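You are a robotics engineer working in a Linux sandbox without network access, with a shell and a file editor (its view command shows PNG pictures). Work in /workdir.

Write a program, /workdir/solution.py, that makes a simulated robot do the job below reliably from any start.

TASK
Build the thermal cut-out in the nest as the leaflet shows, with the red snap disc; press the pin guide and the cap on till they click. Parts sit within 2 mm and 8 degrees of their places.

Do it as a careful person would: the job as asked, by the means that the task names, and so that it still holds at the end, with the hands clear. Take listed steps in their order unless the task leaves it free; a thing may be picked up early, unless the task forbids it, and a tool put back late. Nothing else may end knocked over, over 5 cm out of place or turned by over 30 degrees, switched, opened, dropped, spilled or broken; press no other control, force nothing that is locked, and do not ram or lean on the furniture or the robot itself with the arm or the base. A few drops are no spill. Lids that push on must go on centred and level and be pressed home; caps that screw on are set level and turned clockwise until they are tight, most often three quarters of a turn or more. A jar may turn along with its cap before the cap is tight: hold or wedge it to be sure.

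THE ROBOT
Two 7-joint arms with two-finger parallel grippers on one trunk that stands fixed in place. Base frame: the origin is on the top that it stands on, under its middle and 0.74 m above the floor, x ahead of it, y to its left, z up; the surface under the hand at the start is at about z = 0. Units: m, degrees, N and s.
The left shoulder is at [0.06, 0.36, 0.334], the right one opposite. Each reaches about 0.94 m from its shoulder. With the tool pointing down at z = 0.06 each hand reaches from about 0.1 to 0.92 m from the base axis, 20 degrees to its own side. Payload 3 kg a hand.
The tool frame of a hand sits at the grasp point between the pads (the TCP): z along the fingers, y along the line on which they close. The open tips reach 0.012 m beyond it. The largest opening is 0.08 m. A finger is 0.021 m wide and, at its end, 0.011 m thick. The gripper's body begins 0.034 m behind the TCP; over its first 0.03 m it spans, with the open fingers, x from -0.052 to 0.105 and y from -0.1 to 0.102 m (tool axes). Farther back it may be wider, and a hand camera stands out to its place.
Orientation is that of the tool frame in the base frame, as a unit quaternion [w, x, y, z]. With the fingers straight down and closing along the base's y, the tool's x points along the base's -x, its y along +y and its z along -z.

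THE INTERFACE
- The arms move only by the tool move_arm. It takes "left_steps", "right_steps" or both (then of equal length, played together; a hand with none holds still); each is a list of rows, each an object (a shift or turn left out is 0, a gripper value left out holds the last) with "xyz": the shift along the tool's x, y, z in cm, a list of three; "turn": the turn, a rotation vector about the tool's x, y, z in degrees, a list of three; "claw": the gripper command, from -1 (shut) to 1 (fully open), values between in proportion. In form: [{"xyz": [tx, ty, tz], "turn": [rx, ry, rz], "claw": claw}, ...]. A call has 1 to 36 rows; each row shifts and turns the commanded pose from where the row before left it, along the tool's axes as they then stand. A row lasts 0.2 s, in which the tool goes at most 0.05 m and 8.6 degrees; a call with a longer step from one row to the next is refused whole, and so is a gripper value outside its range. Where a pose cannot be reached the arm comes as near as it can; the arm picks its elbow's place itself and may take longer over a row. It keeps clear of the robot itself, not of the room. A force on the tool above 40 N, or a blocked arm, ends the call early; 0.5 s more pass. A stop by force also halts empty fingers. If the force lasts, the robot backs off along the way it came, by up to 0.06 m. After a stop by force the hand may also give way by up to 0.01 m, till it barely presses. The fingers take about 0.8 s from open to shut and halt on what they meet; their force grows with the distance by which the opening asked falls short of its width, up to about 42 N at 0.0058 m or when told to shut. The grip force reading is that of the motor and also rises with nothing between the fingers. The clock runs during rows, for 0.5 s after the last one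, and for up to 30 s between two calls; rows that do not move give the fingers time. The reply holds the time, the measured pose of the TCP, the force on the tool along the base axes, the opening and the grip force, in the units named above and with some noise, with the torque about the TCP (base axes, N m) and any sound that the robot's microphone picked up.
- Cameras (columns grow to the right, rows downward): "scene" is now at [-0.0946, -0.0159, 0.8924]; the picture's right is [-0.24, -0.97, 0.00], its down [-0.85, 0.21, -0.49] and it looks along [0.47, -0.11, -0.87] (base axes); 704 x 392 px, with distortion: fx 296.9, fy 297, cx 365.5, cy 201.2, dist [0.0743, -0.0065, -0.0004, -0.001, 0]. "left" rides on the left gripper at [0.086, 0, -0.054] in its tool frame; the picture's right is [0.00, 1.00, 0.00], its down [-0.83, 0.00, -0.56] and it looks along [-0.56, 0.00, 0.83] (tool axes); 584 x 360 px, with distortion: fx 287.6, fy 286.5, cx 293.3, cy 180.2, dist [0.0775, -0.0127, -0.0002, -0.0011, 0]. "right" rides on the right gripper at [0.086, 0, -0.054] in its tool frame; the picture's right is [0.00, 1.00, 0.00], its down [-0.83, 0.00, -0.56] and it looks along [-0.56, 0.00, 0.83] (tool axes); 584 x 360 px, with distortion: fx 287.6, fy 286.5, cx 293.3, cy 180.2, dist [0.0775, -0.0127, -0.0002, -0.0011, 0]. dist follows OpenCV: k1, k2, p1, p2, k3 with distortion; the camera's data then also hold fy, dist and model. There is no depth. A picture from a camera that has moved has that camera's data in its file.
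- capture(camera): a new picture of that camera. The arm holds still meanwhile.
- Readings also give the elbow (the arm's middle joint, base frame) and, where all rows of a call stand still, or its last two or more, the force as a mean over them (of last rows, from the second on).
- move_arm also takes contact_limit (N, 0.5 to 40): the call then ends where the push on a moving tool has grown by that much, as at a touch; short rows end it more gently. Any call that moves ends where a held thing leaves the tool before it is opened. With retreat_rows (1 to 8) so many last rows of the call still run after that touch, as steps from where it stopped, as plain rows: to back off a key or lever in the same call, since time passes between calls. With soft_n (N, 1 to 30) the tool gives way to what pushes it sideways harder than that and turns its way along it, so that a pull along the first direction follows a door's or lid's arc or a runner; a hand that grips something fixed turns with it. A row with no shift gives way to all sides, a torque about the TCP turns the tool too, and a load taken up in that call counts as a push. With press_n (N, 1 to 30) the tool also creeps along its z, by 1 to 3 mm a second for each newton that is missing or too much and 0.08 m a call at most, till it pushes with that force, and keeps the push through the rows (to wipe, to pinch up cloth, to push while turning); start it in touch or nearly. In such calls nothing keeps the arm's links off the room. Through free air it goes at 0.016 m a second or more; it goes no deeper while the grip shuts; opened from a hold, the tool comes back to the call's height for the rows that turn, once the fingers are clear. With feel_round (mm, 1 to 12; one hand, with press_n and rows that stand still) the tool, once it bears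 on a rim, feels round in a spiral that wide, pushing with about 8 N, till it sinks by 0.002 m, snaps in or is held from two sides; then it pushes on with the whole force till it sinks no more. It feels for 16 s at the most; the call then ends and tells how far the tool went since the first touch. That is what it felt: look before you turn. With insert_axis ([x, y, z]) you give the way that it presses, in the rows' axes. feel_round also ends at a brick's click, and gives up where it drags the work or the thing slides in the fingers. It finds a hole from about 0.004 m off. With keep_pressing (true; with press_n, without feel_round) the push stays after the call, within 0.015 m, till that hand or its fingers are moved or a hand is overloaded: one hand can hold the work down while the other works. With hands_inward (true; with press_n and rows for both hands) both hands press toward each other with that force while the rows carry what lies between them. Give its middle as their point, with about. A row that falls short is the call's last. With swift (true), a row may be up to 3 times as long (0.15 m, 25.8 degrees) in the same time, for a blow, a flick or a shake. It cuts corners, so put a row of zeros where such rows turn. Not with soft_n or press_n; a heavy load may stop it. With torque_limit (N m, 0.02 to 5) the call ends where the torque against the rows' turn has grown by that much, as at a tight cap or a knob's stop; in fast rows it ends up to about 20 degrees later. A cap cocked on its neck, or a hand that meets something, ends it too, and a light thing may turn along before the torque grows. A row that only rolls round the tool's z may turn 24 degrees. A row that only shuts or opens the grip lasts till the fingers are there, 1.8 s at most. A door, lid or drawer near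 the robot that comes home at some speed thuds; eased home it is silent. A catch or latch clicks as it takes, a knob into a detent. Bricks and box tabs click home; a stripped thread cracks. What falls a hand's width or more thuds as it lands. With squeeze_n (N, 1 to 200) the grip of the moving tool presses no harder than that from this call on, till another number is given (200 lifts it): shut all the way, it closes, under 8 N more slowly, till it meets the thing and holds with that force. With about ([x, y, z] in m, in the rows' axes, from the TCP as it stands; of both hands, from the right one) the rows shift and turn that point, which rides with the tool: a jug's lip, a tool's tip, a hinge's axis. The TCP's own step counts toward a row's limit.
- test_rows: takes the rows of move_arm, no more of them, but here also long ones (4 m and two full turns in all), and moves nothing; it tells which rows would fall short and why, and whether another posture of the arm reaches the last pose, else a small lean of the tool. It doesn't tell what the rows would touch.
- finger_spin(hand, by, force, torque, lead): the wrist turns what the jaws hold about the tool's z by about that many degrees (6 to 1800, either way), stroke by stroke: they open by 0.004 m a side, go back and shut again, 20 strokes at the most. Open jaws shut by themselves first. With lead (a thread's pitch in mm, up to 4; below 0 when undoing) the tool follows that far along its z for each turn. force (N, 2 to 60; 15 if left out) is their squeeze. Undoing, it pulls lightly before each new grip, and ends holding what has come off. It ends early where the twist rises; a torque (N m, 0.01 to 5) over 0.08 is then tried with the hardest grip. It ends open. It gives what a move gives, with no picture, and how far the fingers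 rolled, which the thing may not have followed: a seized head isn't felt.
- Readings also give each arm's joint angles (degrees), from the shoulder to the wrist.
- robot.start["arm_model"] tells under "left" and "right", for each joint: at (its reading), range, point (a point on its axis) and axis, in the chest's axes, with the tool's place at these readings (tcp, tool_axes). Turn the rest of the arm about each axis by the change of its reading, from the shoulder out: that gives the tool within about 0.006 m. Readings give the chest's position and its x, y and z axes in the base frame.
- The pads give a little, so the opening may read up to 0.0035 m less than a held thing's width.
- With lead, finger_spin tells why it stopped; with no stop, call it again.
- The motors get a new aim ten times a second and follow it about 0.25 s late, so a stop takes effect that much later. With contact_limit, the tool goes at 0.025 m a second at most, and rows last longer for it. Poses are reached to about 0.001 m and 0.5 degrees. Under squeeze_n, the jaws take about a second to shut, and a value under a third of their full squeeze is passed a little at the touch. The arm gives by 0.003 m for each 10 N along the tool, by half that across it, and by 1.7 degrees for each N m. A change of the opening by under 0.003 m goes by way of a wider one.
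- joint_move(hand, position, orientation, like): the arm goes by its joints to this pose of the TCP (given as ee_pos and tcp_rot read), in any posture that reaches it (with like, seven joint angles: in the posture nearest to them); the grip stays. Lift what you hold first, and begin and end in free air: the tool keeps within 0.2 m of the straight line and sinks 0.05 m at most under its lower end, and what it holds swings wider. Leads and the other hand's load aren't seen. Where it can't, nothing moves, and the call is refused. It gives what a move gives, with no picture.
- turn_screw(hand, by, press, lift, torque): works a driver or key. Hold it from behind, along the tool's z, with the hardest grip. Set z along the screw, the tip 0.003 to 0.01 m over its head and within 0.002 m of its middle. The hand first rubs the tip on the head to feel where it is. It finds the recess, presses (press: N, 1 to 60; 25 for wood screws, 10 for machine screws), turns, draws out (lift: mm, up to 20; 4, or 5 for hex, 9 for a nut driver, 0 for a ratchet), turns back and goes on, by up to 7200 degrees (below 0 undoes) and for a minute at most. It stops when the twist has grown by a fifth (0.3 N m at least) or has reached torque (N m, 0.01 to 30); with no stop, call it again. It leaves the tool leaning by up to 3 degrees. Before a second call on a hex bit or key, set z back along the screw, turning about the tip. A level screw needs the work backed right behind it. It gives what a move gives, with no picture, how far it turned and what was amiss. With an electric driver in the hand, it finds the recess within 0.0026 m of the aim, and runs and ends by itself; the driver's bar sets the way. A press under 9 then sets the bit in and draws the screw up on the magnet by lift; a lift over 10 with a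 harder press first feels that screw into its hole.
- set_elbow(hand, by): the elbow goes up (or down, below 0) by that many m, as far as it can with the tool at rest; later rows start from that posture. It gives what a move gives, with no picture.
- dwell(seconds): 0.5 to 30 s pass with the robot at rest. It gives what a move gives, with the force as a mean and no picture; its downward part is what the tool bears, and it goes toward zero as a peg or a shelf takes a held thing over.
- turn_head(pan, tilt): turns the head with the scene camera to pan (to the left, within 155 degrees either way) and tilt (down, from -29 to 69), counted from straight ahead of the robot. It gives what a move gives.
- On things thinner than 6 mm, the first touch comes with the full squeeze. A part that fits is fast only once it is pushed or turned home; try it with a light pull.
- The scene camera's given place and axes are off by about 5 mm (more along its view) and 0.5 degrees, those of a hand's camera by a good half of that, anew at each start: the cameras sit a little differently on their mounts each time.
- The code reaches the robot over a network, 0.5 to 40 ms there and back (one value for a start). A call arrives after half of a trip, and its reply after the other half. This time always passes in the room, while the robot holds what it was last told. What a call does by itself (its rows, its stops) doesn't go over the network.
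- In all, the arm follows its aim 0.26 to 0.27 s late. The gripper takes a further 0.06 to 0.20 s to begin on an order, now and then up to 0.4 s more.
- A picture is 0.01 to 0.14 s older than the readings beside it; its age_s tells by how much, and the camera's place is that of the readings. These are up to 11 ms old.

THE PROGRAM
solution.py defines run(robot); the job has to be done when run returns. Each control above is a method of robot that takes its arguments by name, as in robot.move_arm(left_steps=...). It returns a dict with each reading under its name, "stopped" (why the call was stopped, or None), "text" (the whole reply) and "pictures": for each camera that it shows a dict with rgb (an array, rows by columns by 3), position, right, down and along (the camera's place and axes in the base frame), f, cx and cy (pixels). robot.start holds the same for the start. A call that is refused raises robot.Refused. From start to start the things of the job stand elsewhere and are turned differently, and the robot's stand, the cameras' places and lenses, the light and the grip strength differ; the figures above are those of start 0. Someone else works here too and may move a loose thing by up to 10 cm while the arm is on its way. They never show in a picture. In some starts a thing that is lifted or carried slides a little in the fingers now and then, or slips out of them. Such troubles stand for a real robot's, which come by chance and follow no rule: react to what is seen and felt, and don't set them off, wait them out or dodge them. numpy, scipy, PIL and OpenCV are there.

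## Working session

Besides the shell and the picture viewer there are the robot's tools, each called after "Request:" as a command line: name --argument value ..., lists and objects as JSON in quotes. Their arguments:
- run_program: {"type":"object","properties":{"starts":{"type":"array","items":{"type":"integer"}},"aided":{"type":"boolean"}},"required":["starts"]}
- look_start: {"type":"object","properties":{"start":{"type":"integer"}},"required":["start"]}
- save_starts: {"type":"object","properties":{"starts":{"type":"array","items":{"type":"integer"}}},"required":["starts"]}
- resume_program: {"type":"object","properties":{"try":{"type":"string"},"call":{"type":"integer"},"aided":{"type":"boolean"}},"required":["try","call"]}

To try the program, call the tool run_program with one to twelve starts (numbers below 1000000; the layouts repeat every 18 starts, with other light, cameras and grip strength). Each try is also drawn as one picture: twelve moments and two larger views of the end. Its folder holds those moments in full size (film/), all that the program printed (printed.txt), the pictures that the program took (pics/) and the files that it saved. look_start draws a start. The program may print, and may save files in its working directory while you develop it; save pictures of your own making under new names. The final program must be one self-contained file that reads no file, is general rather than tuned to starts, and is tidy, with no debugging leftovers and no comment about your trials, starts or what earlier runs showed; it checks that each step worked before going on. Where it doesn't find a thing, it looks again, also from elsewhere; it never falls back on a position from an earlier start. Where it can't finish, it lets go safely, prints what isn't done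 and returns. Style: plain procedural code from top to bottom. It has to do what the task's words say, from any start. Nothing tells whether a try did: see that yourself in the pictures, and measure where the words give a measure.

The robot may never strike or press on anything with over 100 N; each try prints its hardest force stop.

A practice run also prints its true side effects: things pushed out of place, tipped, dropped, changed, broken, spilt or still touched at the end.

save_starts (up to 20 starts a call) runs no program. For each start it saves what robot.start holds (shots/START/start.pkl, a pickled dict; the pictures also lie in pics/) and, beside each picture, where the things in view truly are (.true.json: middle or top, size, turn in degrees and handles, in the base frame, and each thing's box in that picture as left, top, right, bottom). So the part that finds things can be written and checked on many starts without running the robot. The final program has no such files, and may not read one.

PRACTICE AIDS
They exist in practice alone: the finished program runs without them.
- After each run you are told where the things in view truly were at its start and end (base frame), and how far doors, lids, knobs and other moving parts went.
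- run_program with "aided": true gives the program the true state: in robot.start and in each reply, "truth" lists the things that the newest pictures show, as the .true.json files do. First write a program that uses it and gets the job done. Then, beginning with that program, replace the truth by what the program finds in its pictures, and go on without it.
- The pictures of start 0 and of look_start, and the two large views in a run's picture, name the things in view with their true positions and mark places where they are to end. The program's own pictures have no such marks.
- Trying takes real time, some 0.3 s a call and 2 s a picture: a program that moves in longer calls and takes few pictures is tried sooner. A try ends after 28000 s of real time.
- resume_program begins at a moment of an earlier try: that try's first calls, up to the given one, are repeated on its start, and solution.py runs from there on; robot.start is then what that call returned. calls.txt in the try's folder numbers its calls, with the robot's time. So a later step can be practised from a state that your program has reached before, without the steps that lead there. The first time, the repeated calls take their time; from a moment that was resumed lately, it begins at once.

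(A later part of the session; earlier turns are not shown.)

Request:
run_program --starts '[312,313,314,315,316,317,318,319,320,321,322,323]'

```text
start 312: the program ran to its end; ended at 579 s after 459 calls; force stops 0; side effects: none; picture: runs/054_start312/film.png
truly, at the start (base frame, m): ceramic body middle [0.222, 0.144, 0.012], turned -29.0 degrees; terminal block middle [0.345, 0.041, 0.007], turned -150.0 degrees; terminal block middle [0.231, -0.199, 0.007], turned -44.0 degrees; contact bridge middle [0.287, -0.289, 0.007], turned -121.0 degrees; red snap disc middle [0.419, -0.148, 0.004], turned 4.0 degrees; pin guide middle [0.209, -0.071, 0.006], turned 165.0 degrees; sensing cap middle [0.191, -0.145, 0.006], turned -95.0 degrees; leaflet middle [0.564, 0.024, 0.133], turned -89.0 degrees; thumb nut middle [0.44, 0.36, 0.008], turned 90.0 degrees; blue snap disc middle [0.42, -0.08, 0.004], turned 90.0 degrees
truly, at the end (base frame, m): ceramic body middle [0.301, -0.04, 0.028], turned -90.0 degrees; terminal block middle [0.301, -0.019, 0.029], turned 90.0 degrees; pin guide middle [0.301, -0.04, 0.04], turned -90.0 degrees; sensing cap middle [0.301, -0.04, 0.048], turned -64.0 degrees; dial thermometer middle [0.308, 0.42, 0.041], turned -90.0 degrees; cartridge heater middle [0.308, 0.358, 0.03], turned -90.0 degrees; cartridge heater middle [0.308, 0.482, 0.03], turned -90.0 degrees; brass spacer middle [0.38, 0.43, 0.006], turned -90.0 degrees; thumb nut middle [0.38, 0.36, 0.008], turned 90.0 degrees; ceramic stand-off middle [0.38, 0.495, 0.01], turned -90.0 degrees; sample switch middle [0.252, 0.354, 0.022], turned -90.0 degrees; brass spacer middle [0.44, 0.43, 0.006], turned -90.0 degrees; thumb nut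 middle [0.44, 0.36, 0.008], turned 90.0 degrees; ceramic stand-off middle [0.44, 0.495, 0.01], turned -90.0 degrees; finger guard middle [0.44, 0.67, 0.036], turned -90.0 degrees
The cut-out is built.

start 313: the program ran to its end; ended at 615 s after 504 calls; force stops 0; side effects: none; picture: runs/054_start313/film.png
truly, at the start (base frame, m): ceramic body middle [0.198, 0.177, 0.012], turned 178.0 degrees; terminal block middle [0.443, 0.142, 0.007], turned 159.0 degrees; terminal block middle [0.465, -0.154, 0.007], turned -118.0 degrees; contact bridge middle [0.407, 0.244, 0.007], turned 29.0 degrees; red snap disc middle [0.203, 0.052, 0.004], turned -29.0 degrees; pin guide middle [0.445, -0.07, 0.006], turned -57.0 degrees; sensing cap middle [0.365, -0.08, 0.006], turned 18.0 degrees; leaflet middle [0.634, -0.025, 0.133], turned -90.0 degrees; thumb nut middle [0.44, 0.46, 0.008], turned 90.0 degrees; thumb nut middle [0.38, 0.46, 0.008], turned 90.0 degrees; blue snap disc middle [0.42, 0.02, 0.004], turned 90.0 degrees; cartridge heater middle [0.308, 0.458, 0.03], turned -90.0 degrees; brass spacer middle [0.44, 0.53, 0.006], turned -90.0 degrees; dial thermometer middle [0.308, 0.52, 0.041], turned -90.0 degrees
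truly, at the end (base frame, m): ceramic body middle [0.301, 0.06, 0.028], turned 90.0 degrees; terminal block middle [0.301, 0.082, 0.029], turned 90.0 degrees; contact bridge middle [0.3, 0.061, 0.035], turned 89.0 degrees; red snap disc middle [0.301, 0.06, 0.046], turned -58.0 degrees; pin guide middle [0.301, 0.06, 0.04], turned -90.0 degrees; sensing cap middle [0.301, 0.06, 0.048], turned 48.0 degrees; dial thermometer middle [0.308, 0.52, 0.041], turned -90.0 degrees; cartridge heater middle [0.308, 0.458, 0.03], turned -90.0 degrees; thumb nut middle [0.38, 0.46, 0.008], turned 90.0 degrees; sample switch middle [0.252, 0.454, 0.022], turned -90.0 degrees; thumb nut middle [0.44, 0.46, 0.008], turned 90.0 degrees; sample switch middle [0.252, 0.498, 0.022], turned -90.0 degrees; cartridge heater middle [0.308, 0.582, 0.03], turned -90.0 degrees; brass spacer middle [0.38, 0.53, 0.006], turned -90.0 degrees; sample switch middle [0.252, 0.542, 0.022], turned -90.0 degrees; brass spacer middle [0.44, 0.53, 0.006], turned -90.0 degrees
The terminal has slipped from the fingers.
The cut-out is built.

start 314: the program ran to its end; ended at 463 s after 426 calls; force stops 0; side effects: none; picture: runs/054_start314/film.png
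truly, at the start (base frame, m): ceramic body middle [0.067, 0.121, 0.012], turned -4.0 degrees; terminal block middle [0.069, -0.244, 0.007], turned -82.0 degrees; terminal block middle [0.318, -0.263, 0.007], turned 98.0 degrees; contact bridge middle [0.269, -0.083, 0.007], turned -173.0 degrees; red snap disc middle [0.346, 0.045, 0.004], turned 153.0 degrees; pin guide middle [0.096, -0.099, 0.006], turned 28.0 degrees; sensing cap middle [0.176, 0.121, 0.006], turned 13.0 degrees; leaflet middle [0.502, 0.009, 0.133], turned -88.0 degrees; thumb nut middle [0.34, 0.41, 0.008], turned 90.0 degrees; thumb nut middle [0.28, 0.41, 0.008], turned 90.0 degrees
truly, at the end (base frame, m): ceramic body middle [0.2, 0.011, 0.028], turned -90.0 degrees; terminal block middle [0.115, -0.267, 0.007], turned -103.0 degrees; terminal block middle [0.2, 0.033, 0.029], turned 90.0 degrees; contact bridge middle [0.269, -0.083, 0.007], turned -173.0 degrees; red snap disc middle [0.346, 0.045, 0.004], turned 153.0 degrees; pin guide middle [0.096, -0.099, 0.006], turned 28.0 degrees; sensing cap middle [0.176, 0.121, 0.006], turned 13.0 degrees; dial thermometer middle [0.208, 0.47, 0.041], turned -90.0 degrees; thumb nut middle [0.34, 0.41, 0.008], turned 90.0 degrees; thumb nut middle [0.28, 0.41, 0.008], turned 90.0 degrees; brass spacer middle [0.34, 0.48, 0.006], turned -90.0 degrees; cartridge heater middle [0.208, 0.408, 0.03], turned -90.0 degrees; brass spacer middle [0.28, 0.48, 0.006], turned -90.0 degrees; ceramic stand-off middle [0.34, 0.545, 0.01], turned -90.0 degrees; ceramic stand-off middle [0.28, 0.545, 0.01], turned -90.0 degrees; sample switch middle [0.152, 0.404, 0.022], turned -90.0 degrees
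Not done: no terminal was found within reach. Still to be fitted: terminal, bridge, guide, disc, cap.

start 315: the program ran to its end; ended at 625 s after 490 calls; force stops 0; side effects: none; picture: runs/054_start315/film.png
truly, at the start (base frame, m): ceramic body middle [0.347, 0.204, 0.012], turned 96.0 degrees; terminal block middle [0.319, 0.088, 0.007], turned -97.0 degrees; terminal block middle [0.245, 0.008, 0.007], turned -139.0 degrees; contact bridge middle [0.372, -0.002, 0.007], turned 12.0 degrees; red snap disc middle [0.206, -0.087, 0.004], turned -11.0 degrees; pin guide middle [0.472, 0.009, 0.006], turned 147.0 degrees; sensing cap middle [0.281, -0.184, 0.006], turned 60.0 degrees; thumb nut middle [0.44, 0.36, 0.008], turned 90.0 degrees; leaflet middle [0.622, -0.062, 0.133], turned -91.0 degrees; brass spacer middle [0.44, 0.43, 0.006], turned -90.0 degrees; thumb nut middle [0.38, 0.36, 0.008], turned 90.0 degrees; brass spacer middle [0.38, 0.43, 0.006], turned -90.0 degrees; ceramic stand-off middle [0.44, 0.495, 0.01], turned -90.0 degrees; cartridge heater middle [0.308, 0.358, 0.03], turned -90.0 degrees; dial thermometer middle [0.308, 0.42, 0.041], turned -90.0 degrees; blue snap disc middle [0.42, -0.08, 0.004], turned 90.0 degrees
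truly, at the end (base frame, m): ceramic body middle [0.3, -0.041, 0.028], turned 90.0 degrees; terminal block middle [0.3, -0.019, 0.029], turned 90.0 degrees; pin guide middle [0.3, -0.041, 0.04], turned 90.0 degrees; sensing cap middle [0.3, -0.041, 0.048], turned 60.0 degrees; dial thermometer middle [0.308, 0.42, 0.041], turned -90.0 degrees; cartridge heater middle [0.308, 0.358, 0.03], turned -90.0 degrees; cartridge heater middle [0.308, 0.482, 0.03], turned -90.0 degrees; brass spacer middle [0.38, 0.43, 0.006], turned -90.0 degrees; thumb nut middle [0.38, 0.36, 0.008], turned 90.0 degrees; sample switch middle [0.252, 0.398, 0.022], turned -90.0 degrees; sample switch middle [0.252, 0.442, 0.022], turned -90.0 degrees; ceramic stand-off middle [0.38, 0.495, 0.01], turned -90.0 degrees; sample switch middle [0.252, 0.354, 0.022], turned -90.0 degrees; sample switch middle [0.252, 0.486, 0.022], turned -90.0 degrees; brass spacer middle [0.44, 0.43, 0.006], turned -90.0 degrees; thumb nut middle [0.44, 0.36, 0.008], turned 90.0 degrees
The cut-out is built.

start 316: the program ran to its end; ended at 521 s after 439 calls; force stops 0; side effects: none; picture: runs/054_start316/film.png
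truly, at the start (base frame, m): ceramic body middle [0.302, 0.176, 0.012], turned -90.0 degrees; terminal block middle [0.327, -0.091, 0.007], turned 77.0 degrees; terminal block middle [0.155, -0.127, 0.007], turned 5.0 degrees; contact bridge middle [0.212, -0.317, 0.007], turned 174.0 degrees; red snap disc middle [0.18, -0.016, 0.004], turned -112.0 degrees; pin guide middle [0.186, -0.189, 0.006], turned 3.0 degrees; sensing cap middle [0.333, -0.19, 0.006], turned 105.0 degrees; leaflet middle [0.533, -0.168, 0.133], turned -89.0 degrees; blue snap disc middle [0.37, -0.13, 0.004], turned 90.0 degrees; thumb nut middle [0.39, 0.31, 0.008], turned 90.0 degrees; thumb nut middle [0.33, 0.31, 0.008], turned 90.0 degrees; brass spacer middle [0.39, 0.38, 0.006], turned -90.0 degrees
truly, at the end (base frame, m): ceramic body middle [0.25, -0.09, 0.028], turned -90.0 degrees; terminal block middle [0.25, -0.069, 0.029], turned 90.0 degrees; pin guide middle [0.25, -0.09, 0.04], turned 90.0 degrees; sensing cap middle [0.25, -0.09, 0.048], turned 75.0 degrees; dial thermometer middle [0.258, 0.37, 0.041], turned -90.0 degrees; ceramic stand-off middle [0.33, 0.445, 0.01], turned -90.0 degrees; ceramic stand-off middle [0.39, 0.445, 0.01], turned -90.0 degrees; brass spacer middle [0.33, 0.38, 0.006], turned -90.0 degrees; brass spacer middle [0.39, 0.38, 0.006], turned -90.0 degrees; cartridge heater middle [0.258, 0.308, 0.03], turned -90.0 degrees; thumb nut middle [0.33, 0.31, 0.008], turned 90.0 degrees; thumb nut middle [0.39, 0.31, 0.008], turned 90.0 degrees; sample switch middle [0.202, 0.348, 0.022], turned -90.0 degrees; finger guard middle [0.39, 0.62, 0.036], turned -90.0 degrees; sample switch middle [0.202, 0.304, 0.022], turned -90.0 degrees; leaflet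 middle [0.574, 0.62, 0.133], turned -90.0 degrees
The guide has sprung off its catch.
The cut-out is built.

start 317: the program ran to its end; ended at 450 s after 361 calls; force stops 0; side effects: none; picture: runs/054_start317/film.png
truly, at the start (base frame, m): ceramic body middle [0.253, 0.257, 0.012], turned -92.0 degrees; terminal block middle [0.23, -0.097, 0.007], turned -17.0 degrees; terminal block middle [0.311, -0.028, 0.007], turned 61.0 degrees; contact bridge middle [0.352, 0.378, 0.007], turned -76.0 degrees; red snap disc middle [0.194, -0.031, 0.004], turned -12.0 degrees; pin guide middle [0.332, 0.192, 0.006], turned -51.0 degrees; sensing cap middle [0.243, -0.189, 0.006], turned 78.0 degrees; leaflet middle [0.584, 0.118, 0.133], turned -90.0 degrees; blue snap disc middle [0.37, 0.07, 0.004], turned 90.0 degrees
truly, at the end (base frame, m): ceramic body middle [0.251, 0.111, 0.028], turned -90.0 degrees; terminal block middle [0.251, 0.133, 0.029], turned 90.0 degrees; red snap disc middle [0.25, 0.111, 0.046], turned -13.0 degrees; pin guide middle [0.251, 0.111, 0.04], turned 89.0 degrees; sensing cap middle [0.251, 0.111, 0.048], turned 107.0 degrees; dial thermometer middle [0.258, 0.57, 0.041], turned -90.0 degrees; thumb nut middle [0.33, 0.51, 0.008], turned 90.0 degrees; thumb nut middle [0.39, 0.51, 0.008], turned 90.0 degrees; brass spacer middle [0.33, 0.58, 0.006], turned -90.0 degrees; brass spacer middle [0.39, 0.58, 0.006], turned -90.0 degrees; cartridge heater middle [0.258, 0.632, 0.03], turned -90.0 degrees; ceramic stand-off middle [0.33, 0.645, 0.01], turned -90.0 degrees; ceramic stand-off middle [0.39, 0.645, 0.01], turned -90.0 degrees
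The cut-out is built.

start 318: the program ran to its end; ended at 757 s after 629 calls; force stops 0; side effects: none; picture: runs/054_start318/film.png
truly, at the start (base frame, m): ceramic body middle [0.256, 0.208, 0.012], turned 7.0 degrees; terminal block middle [0.363, -0.066, 0.007], turned -169.0 degrees; terminal block middle [0.372, -0.232, 0.007], turned -167.0 degrees; contact bridge middle [0.25, -0.159, 0.007], turned 172.0 degrees; red snap disc middle [0.185, 0.015, 0.004], turned -177.0 degrees; pin guide middle [0.377, 0.103, 0.006], turned 100.0 degrees; sensing cap middle [0.509, -0.203, 0.006], turned 32.0 degrees; leaflet middle [0.607, 0.063, 0.133], turned -91.0 degrees; blue snap disc middle [0.42, -0.08, 0.004], turned 90.0 degrees; thumb nut middle [0.44, 0.36, 0.008], turned 90.0 degrees; thumb nut middle [0.38, 0.36, 0.008], turned 90.0 degrees; cartridge heater middle [0.308, 0.358, 0.03], turned -90.0 degrees; brass spacer middle [0.44, 0.43, 0.006], turned -90.0 degrees; dial thermometer middle [0.308, 0.42, 0.041], turned -90.0 degrees
truly, at the end (base frame, m): ceramic body middle [0.301, -0.04, 0.028], turned -90.0 degrees; terminal block middle [0.301, -0.018, 0.029], turned 90.0 degrees; pin guide middle [0.301, -0.04, 0.04], turned 90.0 degrees; sensing cap middle [0.301, -0.04, 0.048], turned 65.0 degrees; dial thermometer middle [0.308, 0.42, 0.041], turned -90.0 degrees; cartridge heater middle [0.308, 0.358, 0.03], turned -90.0 degrees; cartridge heater middle [0.308, 0.482, 0.03], turned -90.0 degrees; brass spacer middle [0.38, 0.43, 0.006], turned -90.0 degrees; thumb nut middle [0.38, 0.36, 0.008], turned 90.0 degrees; ceramic stand-off middle [0.38, 0.495, 0.01], turned -90.0 degrees; sample switch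 middle [0.252, 0.354, 0.022], turned -90.0 degrees; brass spacer middle [0.44, 0.43, 0.006], turned -90.0 degrees; thumb nut middle [0.44, 0.36, 0.008], turned 90.0 degrees; ceramic stand-off middle [0.44, 0.495, 0.01], turned -90.0 degrees; finger guard middle [0.44, 0.67, 0.036], turned -90.0 degrees
The cut-out is built.

start 319: the program ran to its end; ended at 569 s after 458 calls; force stops 0; side effects: none; picture: runs/054_start319/film.png
truly, at the start (base frame, m): ceramic body middle [0.116, 0.17, 0.012], turned 133.0 degrees; terminal block middle [0.378, -0.085, 0.007], turned -126.0 degrees; terminal block middle [0.341, -0.313, 0.007], turned -88.0 degrees; contact bridge middle [0.431, -0.15, 0.007], turned 54.0 degrees; red snap disc middle [0.175, -0.123, 0.004], turned 86.0 degrees; pin guide middle [0.435, 0.077, 0.006], turned 75.0 degrees; sensing cap middle [0.419, -0.004, 0.006], turned -96.0 degrees; leaflet middle [0.625, 0.055, 0.133], turned -88.0 degrees; blue snap disc middle [0.42, -0.08, 0.004], turned 90.0 degrees; thumb nut middle [0.44, 0.36, 0.008], turned 90.0 degrees; thumb nut middle [0.38, 0.36, 0.008], turned 90.0 degrees; cartridge heater middle [0.308, 0.358, 0.03], turned -90.0 degrees; brass spacer middle [0.44, 0.43, 0.006], turned -90.0 degrees; dial thermometer middle [0.308, 0.42, 0.041], turned -90.0 degrees; brass spacer middle [0.38, 0.43, 0.006], turned -90.0 degrees; sample switch middle [0.252, 0.354, 0.022], turned -90.0 degrees
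truly, at the end (base frame, m): ceramic body middle [0.3, -0.04, 0.028], turned 90.0 degrees; terminal block middle [0.3, -0.019, 0.029], turned 90.0 degrees; terminal block middle [0.3, -0.062, 0.029], turned -90.0 degrees; pin guide middle [0.3, -0.04, 0.04], turned -89.0 degrees; sensing cap middle [0.3, -0.04, 0.048], turned -66.0 degrees; dial thermometer middle [0.308, 0.42, 0.041], turned -90.0 degrees; cartridge heater middle [0.308, 0.482, 0.03], turned -90.0 degrees; cartridge heater middle [0.308, 0.358, 0.03], turned -90.0 degrees; brass spacer middle [0.38, 0.43, 0.006], turned -90.0 degrees; sample switch middle [0.252, 0.398, 0.022], turned -90.0 degrees; thumb nut middle [0.38, 0.36, 0.008], turned 90.0 degrees; ceramic stand-off middle [0.38, 0.495, 0.01], turned -90.0 degrees; sample switch middle [0.252, 0.354, 0.022], turned -90.0 degrees; brass spacer middle [0.44, 0.43, 0.006], turned -90.0 degrees; thumb nut middle [0.44, 0.36, 0.008], turned 90.0 degrees; ceramic stand-off middle [0.44, 0.495, 0.01], turned -90.0 degrees
The cut-out is built.

start 320: the program ran to its end; ended at 599 s after 501 calls; force stops 0; side effects: none; picture: runs/054_start320/film.png
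truly, at the start (base frame, m): ceramic body middle [0.311, 0.241, 0.012], turned 0.0 degrees; terminal block middle [0.19, -0.021, 0.007], turned 121.0 degrees; terminal block middle [0.13, -0.052, 0.007], turned -15.0 degrees; contact bridge middle [0.339, -0.047, 0.007], turned 7.0 degrees; red snap disc middle [0.43, -0.038, 0.004], turned 82.0 degrees; pin guide middle [0.122, 0.061, 0.006], turned -151.0 degrees; sensing cap middle [0.205, -0.131, 0.006], turned -173.0 degrees; leaflet middle [0.583, 0.122, 0.133], turned -90.0 degrees; blue snap disc middle [0.37, 0.02, 0.004], turned 90.0 degrees; thumb nut middle [0.39, 0.46, 0.008], turned 90.0 degrees; thumb nut middle [0.33, 0.46, 0.008], turned 90.0 degrees; brass spacer middle [0.39, 0.53, 0.006], turned -90.0 degrees; cartridge heater middle [0.258, 0.458, 0.03], turned -90.0 degrees
truly, at the end (base frame, m): ceramic body middle [0.25, 0.061, 0.028], turned -90.0 degrees; terminal block middle [0.25, 0.039, 0.029], turned -90.0 degrees; pin guide middle [0.25, 0.061, 0.04], turned 90.0 degrees; sensing cap middle [0.25, 0.061, 0.048], turned -89.0 degrees; dial thermometer middle [0.258, 0.52, 0.041], turned -90.0 degrees; cartridge heater middle [0.258, 0.458, 0.03], turned -90.0 degrees; thumb nut middle [0.33, 0.46, 0.008], turned 90.0 degrees; thumb nut middle [0.39, 0.46, 0.008], turned 90.0 degrees; brass spacer middle [0.33, 0.53, 0.006], turned -90.0 degrees; brass spacer middle [0.39, 0.53, 0.006], turned -90.0 degrees; cartridge heater middle [0.258, 0.582, 0.03], turned -90.0 degrees; ceramic stand-off middle [0.33, 0.595, 0.01], turned -90.0 degrees; ceramic stand-off middle [0.39, 0.595, 0.01], turned -90.0 degrees
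The cut-out is built.

start 321: the program ran to its end; ended at 456 s after 387 calls; force stops 0; side effects: none; picture: runs/054_start321/film.png
truly, at the start (base frame, m): ceramic body middle [0.282, 0.283, 0.012], turned -37.0 degrees; terminal block middle [0.279, -0.012, 0.007], turned 152.0 degrees; terminal block middle [0.217, -0.05, 0.007], turned -36.0 degrees; contact bridge middle [0.47, -0.025, 0.007], turned -6.0 degrees; red snap disc middle [0.195, 0.099, 0.004], turned -111.0 degrees; pin guide middle [0.479, 0.082, 0.006], turned -179.0 degrees; sensing cap middle [0.415, -0.172, 0.006], turned -42.0 degrees; thumb nut middle [0.44, 0.51, 0.008], turned 90.0 degrees; thumb nut middle [0.38, 0.51, 0.008], turned 90.0 degrees; brass spacer middle [0.44, 0.58, 0.006], turned -90.0 degrees; cartridge heater middle [0.308, 0.508, 0.03], turned -90.0 degrees; leaflet middle [0.626, 0.049, 0.133], turned -92.0 degrees; dial thermometer middle [0.308, 0.57, 0.041], turned -90.0 degrees; brass spacer middle [0.38, 0.58, 0.006], turned -90.0 degrees; ceramic stand-off middle [0.44, 0.645, 0.01], turned -90.0 degrees; ceramic stand-off middle [0.38, 0.645, 0.01], turned -90.0 degrees
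truly, at the end (base frame, m): ceramic body middle [0.299, 0.11, 0.028], turned -90.0 degrees; terminal block middle [0.299, 0.131, 0.029], turned 90.0 degrees; terminal block middle [0.299, 0.088, 0.029], turned -90.0 degrees; contact bridge middle [0.299, 0.11, 0.035], turned 91.0 degrees; red snap disc middle [0.299, 0.11, 0.046], turned -140.0 degrees; pin guide middle [0.299, 0.11, 0.04], turned -90.0 degrees; sensing cap middle [0.299, 0.11, 0.048], turned 18.0 degrees; dial thermometer middle [0.308, 0.57, 0.041], turned -90.0 degrees; cartridge heater middle [0.308, 0.508, 0.03], turned -90.0 degrees; thumb nut middle [0.38, 0.51, 0.008], turned 90.0 degrees; thumb nut middle [0.44, 0.51, 0.008], turned 90.0 degrees; sample switch middle [0.252, 0.548, 0.022], turned -90.0 degrees; brass spacer middle [0.38, 0.58, 0.006], turned -90.0 degrees; cartridge heater middle [0.308, 0.632, 0.03], turned -90.0 degrees; sample switch middle [0.252, 0.592, 0.022], turned -90.0 degrees; brass spacer middle [0.44, 0.58, 0.006], turned -90.0 degrees
The cut-out is built.

start 322: the program ran to its end; ended at 496 s after 415 calls; force stops 0; side effects: none; picture: runs/054_start322/film.png
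truly, at the start (base frame, m): ceramic body middle [0.361, 0.033, 0.012], turned -138.0 degrees; terminal block middle [0.089, 0.108, 0.007], turned 57.0 degrees; terminal block middle [0.312, -0.081, 0.007], turned 38.0 degrees; contact bridge middle [0.196, 0.306, 0.007], turned 142.0 degrees; red snap disc middle [0.335, 0.239, 0.004], turned 180.0 degrees; pin guide middle [0.16, 0.152, 0.006], turned 94.0 degrees; sensing cap middle [0.193, -0.024, 0.006], turned 95.0 degrees; leaflet middle [0.541, 0.157, 0.133], turned -94.0 degrees; blue snap disc middle [0.37, 0.12, 0.004], turned 90.0 degrees; thumb nut middle [0.39, 0.56, 0.008], turned 90.0 degrees
truly, at the end (base frame, m): ceramic body middle [0.249, 0.161, 0.028], turned -90.0 degrees; terminal block middle [0.249, 0.182, 0.029], turned 89.0 degrees; terminal block middle [0.249, 0.139, 0.029], turned -90.0 degrees; contact bridge middle [0.249, 0.161, 0.035], turned 89.0 degrees; red snap disc middle [0.249, 0.16, 0.046], turned -149.0 degrees; pin guide middle [0.249, 0.161, 0.04], turned 90.0 degrees; sensing cap middle [0.249, 0.161, 0.048], turned 95.0 degrees; cartridge heater middle [0.258, 0.558, 0.03], turned -90.0 degrees; dial thermometer middle [0.258, 0.62, 0.041], turned -90.0 degrees; thumb nut middle [0.33, 0.56, 0.008], turned 90.0 degrees; thumb nut middle [0.39, 0.56, 0.008], turned 90.0 degrees; brass spacer middle [0.33, 0.63, 0.006], turned -90.0 degrees; leaflet middle [0.541, 0.157, 0.133], turned -94.0 degrees; cartridge heater middle [0.258, 0.682, 0.03], turned -90.0 degrees; ceramic stand-off middle [0.33, 0.695, 0.01], turned -90.0 degrees; ceramic stand-off middle [0.39, 0.695, 0.01], turned -90.0 degrees
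The cut-out is built.

start 323: the program ran to its end; ended at 568 s after 452 calls; force stops 0; side effects: none; picture: runs/054_start323/film.png
truly, at the start (base frame, m): ceramic body middle [0.422, 0.126, 0.012], turned -84.0 degrees; terminal block middle [0.162, -0.121, 0.007], turned 52.0 degrees; terminal block middle [0.217, 0.121, 0.007], turned -15.0 degrees; contact bridge middle [0.192, 0.179, 0.007], turned 5.0 degrees; red snap disc middle [0.19, -0.012, 0.004], turned -174.0 degrees; pin guide middle [0.286, -0.067, 0.006], turned -36.0 degrees; sensing cap middle [0.439, -0.141, 0.006], turned -135.0 degrees; leaflet middle [0.59, 0.143, 0.133], turned -98.0 degrees; thumb nut middle [0.44, 0.46, 0.008], turned 90.0 degrees; blue snap disc middle [0.42, 0.02, 0.004], turned 90.0 degrees; thumb nut middle [0.38, 0.46, 0.008], turned 90.0 degrees; brass spacer middle [0.44, 0.53, 0.006], turned -90.0 degrees; cartridge heater middle [0.308, 0.458, 0.03], turned -90.0 degrees; brass spacer middle [0.38, 0.53, 0.006], turned -90.0 degrees; dial thermometer middle [0.308, 0.52, 0.041], turned -90.0 degrees; ceramic stand-off middle [0.44, 0.595, 0.01], turned -90.0 degrees
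truly, at the end (base frame, m): ceramic body middle [0.3, 0.061, 0.028], turned 90.0 degrees; terminal block middle [0.3, 0.082, 0.029], turned 90.0 degrees; terminal block middle [0.3, 0.039, 0.029], turned -89.0 degrees; red snap disc middle [0.301, 0.06, 0.046], turned -144.0 degrees; pin guide middle [0.3, 0.061, 0.04], turned -90.0 degrees; sensing cap middle [0.3, 0.061, 0.048], turned -106.0 degrees; dial thermometer middle [0.308, 0.52, 0.041], turned -90.0 degrees; cartridge heater middle [0.308, 0.458, 0.03], turned -90.0 degrees; thumb nut middle [0.38, 0.46, 0.008], turned 90.0 degrees; thumb nut middle [0.44, 0.46, 0.008], turned 90.0 degrees; cartridge heater middle [0.308, 0.582, 0.03], turned -90.0 degrees; brass spacer middle [0.38, 0.53, 0.006], turned -90.0 degrees; brass spacer middle [0.44, 0.53, 0.006], turned -90.0 degrees; ceramic stand-off middle [0.38, 0.595, 0.01], turned -90.0 degrees; sample switch middle [0.252, 0.586, 0.022], turned -90.0 degrees; ceramic stand-off middle [0.44, 0.595, 0.01], turned -90.0 degrees
The cut-out is built.
```

```bash
cd /workdir; python3 dev/sum.py 054 190
```

```text
== 054_start312 [459 579s 570w] end | lowers 9 placed 7 plans 11 failed tests 2
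   [134] hover terminal [ 229.68 -197.51 0. -44.03 0. ] [-1.76 0.62 0. 0. 0. 0. ] 0.01
   [146] found again terminal [ 316.96 -224.24 0. -32.76 0. ] 0.58
   [157] plan aside terminal left [ 317. -224.26 13.6 -122.76 0. ] to [ 320. -179.78 0. 57.24 0. ] cost 5.46
   [178] set down terminal [ 0.19 -0.32 0.3 0.19 -0.17 -0.24]
   [197] RECOVER terminal [ 320. -179.78] 4 [ 319.11 -179.27 0.3 53.41 2.46] [ 0.01 -0.04 1. ] 0.57
   [232] plan aside terminal left [ 344.19 40.01 13.6 -151.32 0. ] to [ 320. 100.22 0. -106.32 0. ] cost 6.80
   [250] set down terminal [-0.54 -0.14 0.6 -0.09 -0.07 0.1 ]
== 054_start313 [504 615s 572w] end | lowers 9 placed 7 plans 11 failed tests 0
   [108] held body opening 39.30 sag 5.00 0.50
   [111] set down body [-1.03 0.36 -7.8 0. 0. 0.32]
   [178] LOST terminal [443.11 142.2 0. 159. 0. ] [ 368.8 88.2 70.2 -147.73 0.16]
   [195] RECOVER terminal [405.95 115.2 ] 4 [350.7 156.97 0.15 -49.67 1.03] [ 0.01 -0.02 1. ] 0.60
   [200] plan aside terminal right [350.73 156.93 13.6 40.33 0. ] to [220. 160.14 0. 85.33 0. ] cost 5.34
   [222] set down terminal [ 0.39 -1.35 0.1 -0.22 0.12 -0.31]
   [265] plan aside terminal right [ 465.15 -155.11 13.6 -27.77 0. ] to [ 380. -159.86 0. -27.77 0. ] cost 5.82
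   [283] set down terminal [ 0.44 0.38 1.1 -0.26 -0.02 0.23]
   [326] placed terminal [299.52 37.26 22. -85.6 0. ] [ 0.76 -0.91 0. 0. 0. 4.57] 0.60
== 054_start314 [426 463s 619w] end | lowers 4 placed 2 plans 7 failed tests 103
   [185] plan aside terminal left [ 68.08 -235.05 17.09 -79.85 33. ] to [ 240. -149.91 0. -169.85 0. ] cost 15.13
   [198] hover terminal [ 68.68 -248.46 0. -77.86 0. ] [ 4.5 -1.62 0. 0. 0. 3.23] 0.12
   [263] plan aside terminal left [ 68.34 -235.82 17.09 -81.09 33. ] to [ 240. -149.91 0. -171.09 0. ] cost 16.38
   [276] found again terminal [ 122.72 -256.95 0. -65.43 0. ] 0.58
   [296] plan aside terminal left [ 128.98 -251.85 17.09 -140.43 33. ] to [ 160. -149.91 0. -110.43 0. ] cost 13.19
   [314] plan aside terminal left [ 128.4 -251.28 16.98 -124.61 30. ] to [ 240. -149.91 0. -109.61 0. ] cost 13.81
   [340] not gripped terminal [ 0.38 -0.06 -0.47 0.02 0.03 -0.12]
   [353] plan aside terminal left [ 125.4 -252.58 17.09 -110.5 33. ] to [ 240. -149.91 0. -155.5 0. ] cost 15.35
   [360] no plan terminal 1
   [380] no plan terminal 1
   [402] no plan terminal 1
   [424] no plan terminal 1
   [424] UNFINISHED no terminal was found within reach
== 054_start315 [490 625s 635w] end | lowers 8 placed 7 plans 12 failed tests 1
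   [97] hover body [347.35 201.74 0. -83.94 0. ] [ 2.13 0.42 0. 0. 0. -0.05] 0.03
   [109] found again body [395.81 153.47 0. -80.83 0. ] 0.50
   [113] plan aside body left [395.81 153.47 13.6 -80.83 0. ] to [380. 140.28 0. -80.83 0. ] cost 6.80
   [137] set down body [ 0.67 0.41 0.3 -0.09 0.07 -0.16]
   [156] RECOVER body [380. 140.28] 4 [380.08 141.63 0.86 -80.4 1.74] [0.01 0.03 1. ] 0.40
   [231] placed terminal [300.97 -63.65 22. -89.49 0. ] [1.88 0.93 0. 0. 0. 0.64] 0.45
   [233] plan aside terminal left [237.32 17.36 13.6 -48.66 0. ] to [380. 140.28 0. 176.34 0. ] cost 9.13
   [252] set down terminal [-0.04 0.29 -0.2 -0.01 -0.16 -0.09]
   [336] plan aside guide right [468.65 11.39 16.29 147.03 20. ] to [380. 140.28 0. -77.97 0. ] cost 7.50
   [358] set down guide [-0.64 -0.01 -0.24 -0.09 0.22 0.06]
   [409] placed guide [299.67 -40.85 34. -89.87 0. ] [ 1.94 -0.2 0. 0. 0. 0.2 ] 0.68
== 054_start316 [439 521s 531w] end | lowers 11 placed 7 plans 8 failed tests 22
   [247] plan aside bridge left [ 214.33 -314.28 18.41 -140.16 12. ] to [300. 30.19 0. -95.16 0. ] cost 6.99
   [265] set down bridge [ 0.19 0.38 -0.44 -0.11 -0.13 -0.16]
   [421] sound: heard snap, pop
   [436] REFASTENED left True False
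== 054_start317 [361 450s 474w] end | lowers 9 placed 7 plans 7 failed tests 2
   [276] placed guide [250.44 111.17 34. 89.26 0. ] [ 1.66 -0.1 0. 0. 0. -0.59] 0.68
== 054_start318 [629 757s 722w] end | lowers 22 placed 7 plans 13 failed tests 16
   [167] hover terminal [ 370.57 -228.66 0. -167.34 0. ] [ 0.89 -3.61 0. 0. 0. -0. ] 0.01
   [178] found again terminal [ 292.43 -273.46 0. -157.31 0. ] 0.58
   [194] plan aside terminal left [ 292.39 -273.48 13.6 -67.31 0. ] to [200. -99.81 0. 157.69 0. ] cost 6.31
   [221] set down terminal [ 0.09 0.77 -1. 0.06 -0.1 -0.29]
   [240] RECOVER terminal [200. -99.81] 4 [201.42 -97.9 0.57 156.44 4.62] [-0.01 -0.08 1. ] 0.55
   [288] plan aside terminal left [ 364.08 -65.93 13.6 -170.87 0. ] to [ 200. -59.81 0. -170.87 0. ] cost 6.01
   [310] set down terminal [1.04 0.14 0.3 0.11 0.12 0.07]
   [454] placed guide [300.54 -40.97 34. -89.79 0. ] [1.65 0.65 0. 0. 0. 0.5 ] 0.69
   [521] plan aside cap right [ 512.58 -208.42 16.98 120. 30. ] to [320. 100.19 0. 45. 0. ] cost 7.41
   [542] set down cap [ 0.24 0.61 0.18 0.24 -0.31 0.05]
   [570] held cap opening 39.60 sag 2.00 0.54
   [573] set down cap [ 0.51 -0.14 -1.8 0.16 0.02 0.05]
== 054_start319 [458 569s 581w] end | lowers 9 placed 7 plans 11 failed tests 0
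   [165] plan aside terminal right [377.12 -84.79 13.6 145.05 0. ] to [240. 80.08 0. 145.05 0. ] cost 6.65
   [183] set down terminal [-1.36 -0.56 0.2 0.15 0.21 -0.08]
   [267] hover guide [433.7 72.39 0. 70.26 0. ] [-4.89 -0.23 0. 0. 0. -4.88] 0.02
   [276] found again guide [483.77 142.16 0. 56.92 0. ] 0.76
   [280] plan aside guide left [483.77 142.16 13.6 -3.08 0. ] to [380. 140.08 0. -33.08 0. ] cost 9.25
   [300] set down guide [-0.27 0.21 0. 0.17 0.16 0. ]
   [319] RECOVER guide [380. 140.08] 4 [380.13 140.58 0.63 146.87 1.57] [ 0. -0.03 1. ] 0.63
   [401] held disc opening 28.60 sag 1.50 0.60
== 054_start320 [501 599s 577w] end | lowers 9 placed 7 plans 13 failed tests 1
   [181] plan aside terminal left [ 189.77 -20.54 13.6 -149.69 0. ] to [360. 100.19 0. 165.31 0. ] cost 5.21
   [200] set down terminal [-0.6 -0.31 -0. 0.09 0.07 0.01]
   [378] hover cap [ 200.92 -134.94 0. -0. 0. ] [-4.15 -3.61 0. 0. 0. 0. ] 0.01
   [385] found again cap [ 124.24 -147.69 0. -0. 0. ] 0.59
   [389] plan aside cap left [ 124.24 -147.69 13.6 -135. 0. ] to [360. -79.81 0. 45. 0. ] cost 4.75
   [409] set down cap [-1.29 1. -0.8 0.24 -0.08 0.4 ]
   [428] RECOVER cap [360. -79.81] 4 [360.77 -80.55 0.32 51.16 0.96] [ 0.02 -0.01 1. ] 0.60
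   [452] held cap opening 39.40 sag 5.50 0.66
   [455] set down cap [ 0.1 -0.86 -5.3 -0.31 -0.18 -0.01]
== 054_start321 [387 456s 474w] end | lowers 10 placed 7 plans 7 failed tests 0
== 054_start322 [415 496s 514w] end | lowers 9 placed 7 plans 9 failed tests 15
   [99] plan aside body right [358.14 36.81 16.29 132.19 20. ] to [300. 0.05 0. 42.19 0. ] cost 9.70
   [117] set down body [-0.13 0.17 -0.06 0.05 0.02 0.02]
   [230] plan aside bridge right [199.03 305.65 18.41 156.85 12. ] to [300. 40.05 0. -83.15 0. ] cost 6.94
   [255] set down bridge [ 0.59 0.1 0.81 0.08 0.03 -0.04]
== 054_start323 [452 568s 536w] end | lowers 9 placed 7 plans 10 failed tests 0
   [187] hover terminal [ 158.51 -118.31 0. 46.32 0. ] [-0.15 4.75 0. 0. 0. -5. ] 0.01
   [194] found again terminal [ 141.87 -169.81 0. 41.31 0. ] 0.61
   [196] plan aside terminal left [ 141.91 -169.78 13.6 -138.69 0. ] to [380. -79.88 0. 41.31 0. ] cost 4.53
   [216] set down terminal [-0.2 -1.04 -0.5 0.17 0.19 -0.42]
   [235] RECOVER terminal [380. -79.88] 4 [379.41 -78.98 0.35 39.33 2.48] [ 0.01 -0.04 1. ] 0.56
```

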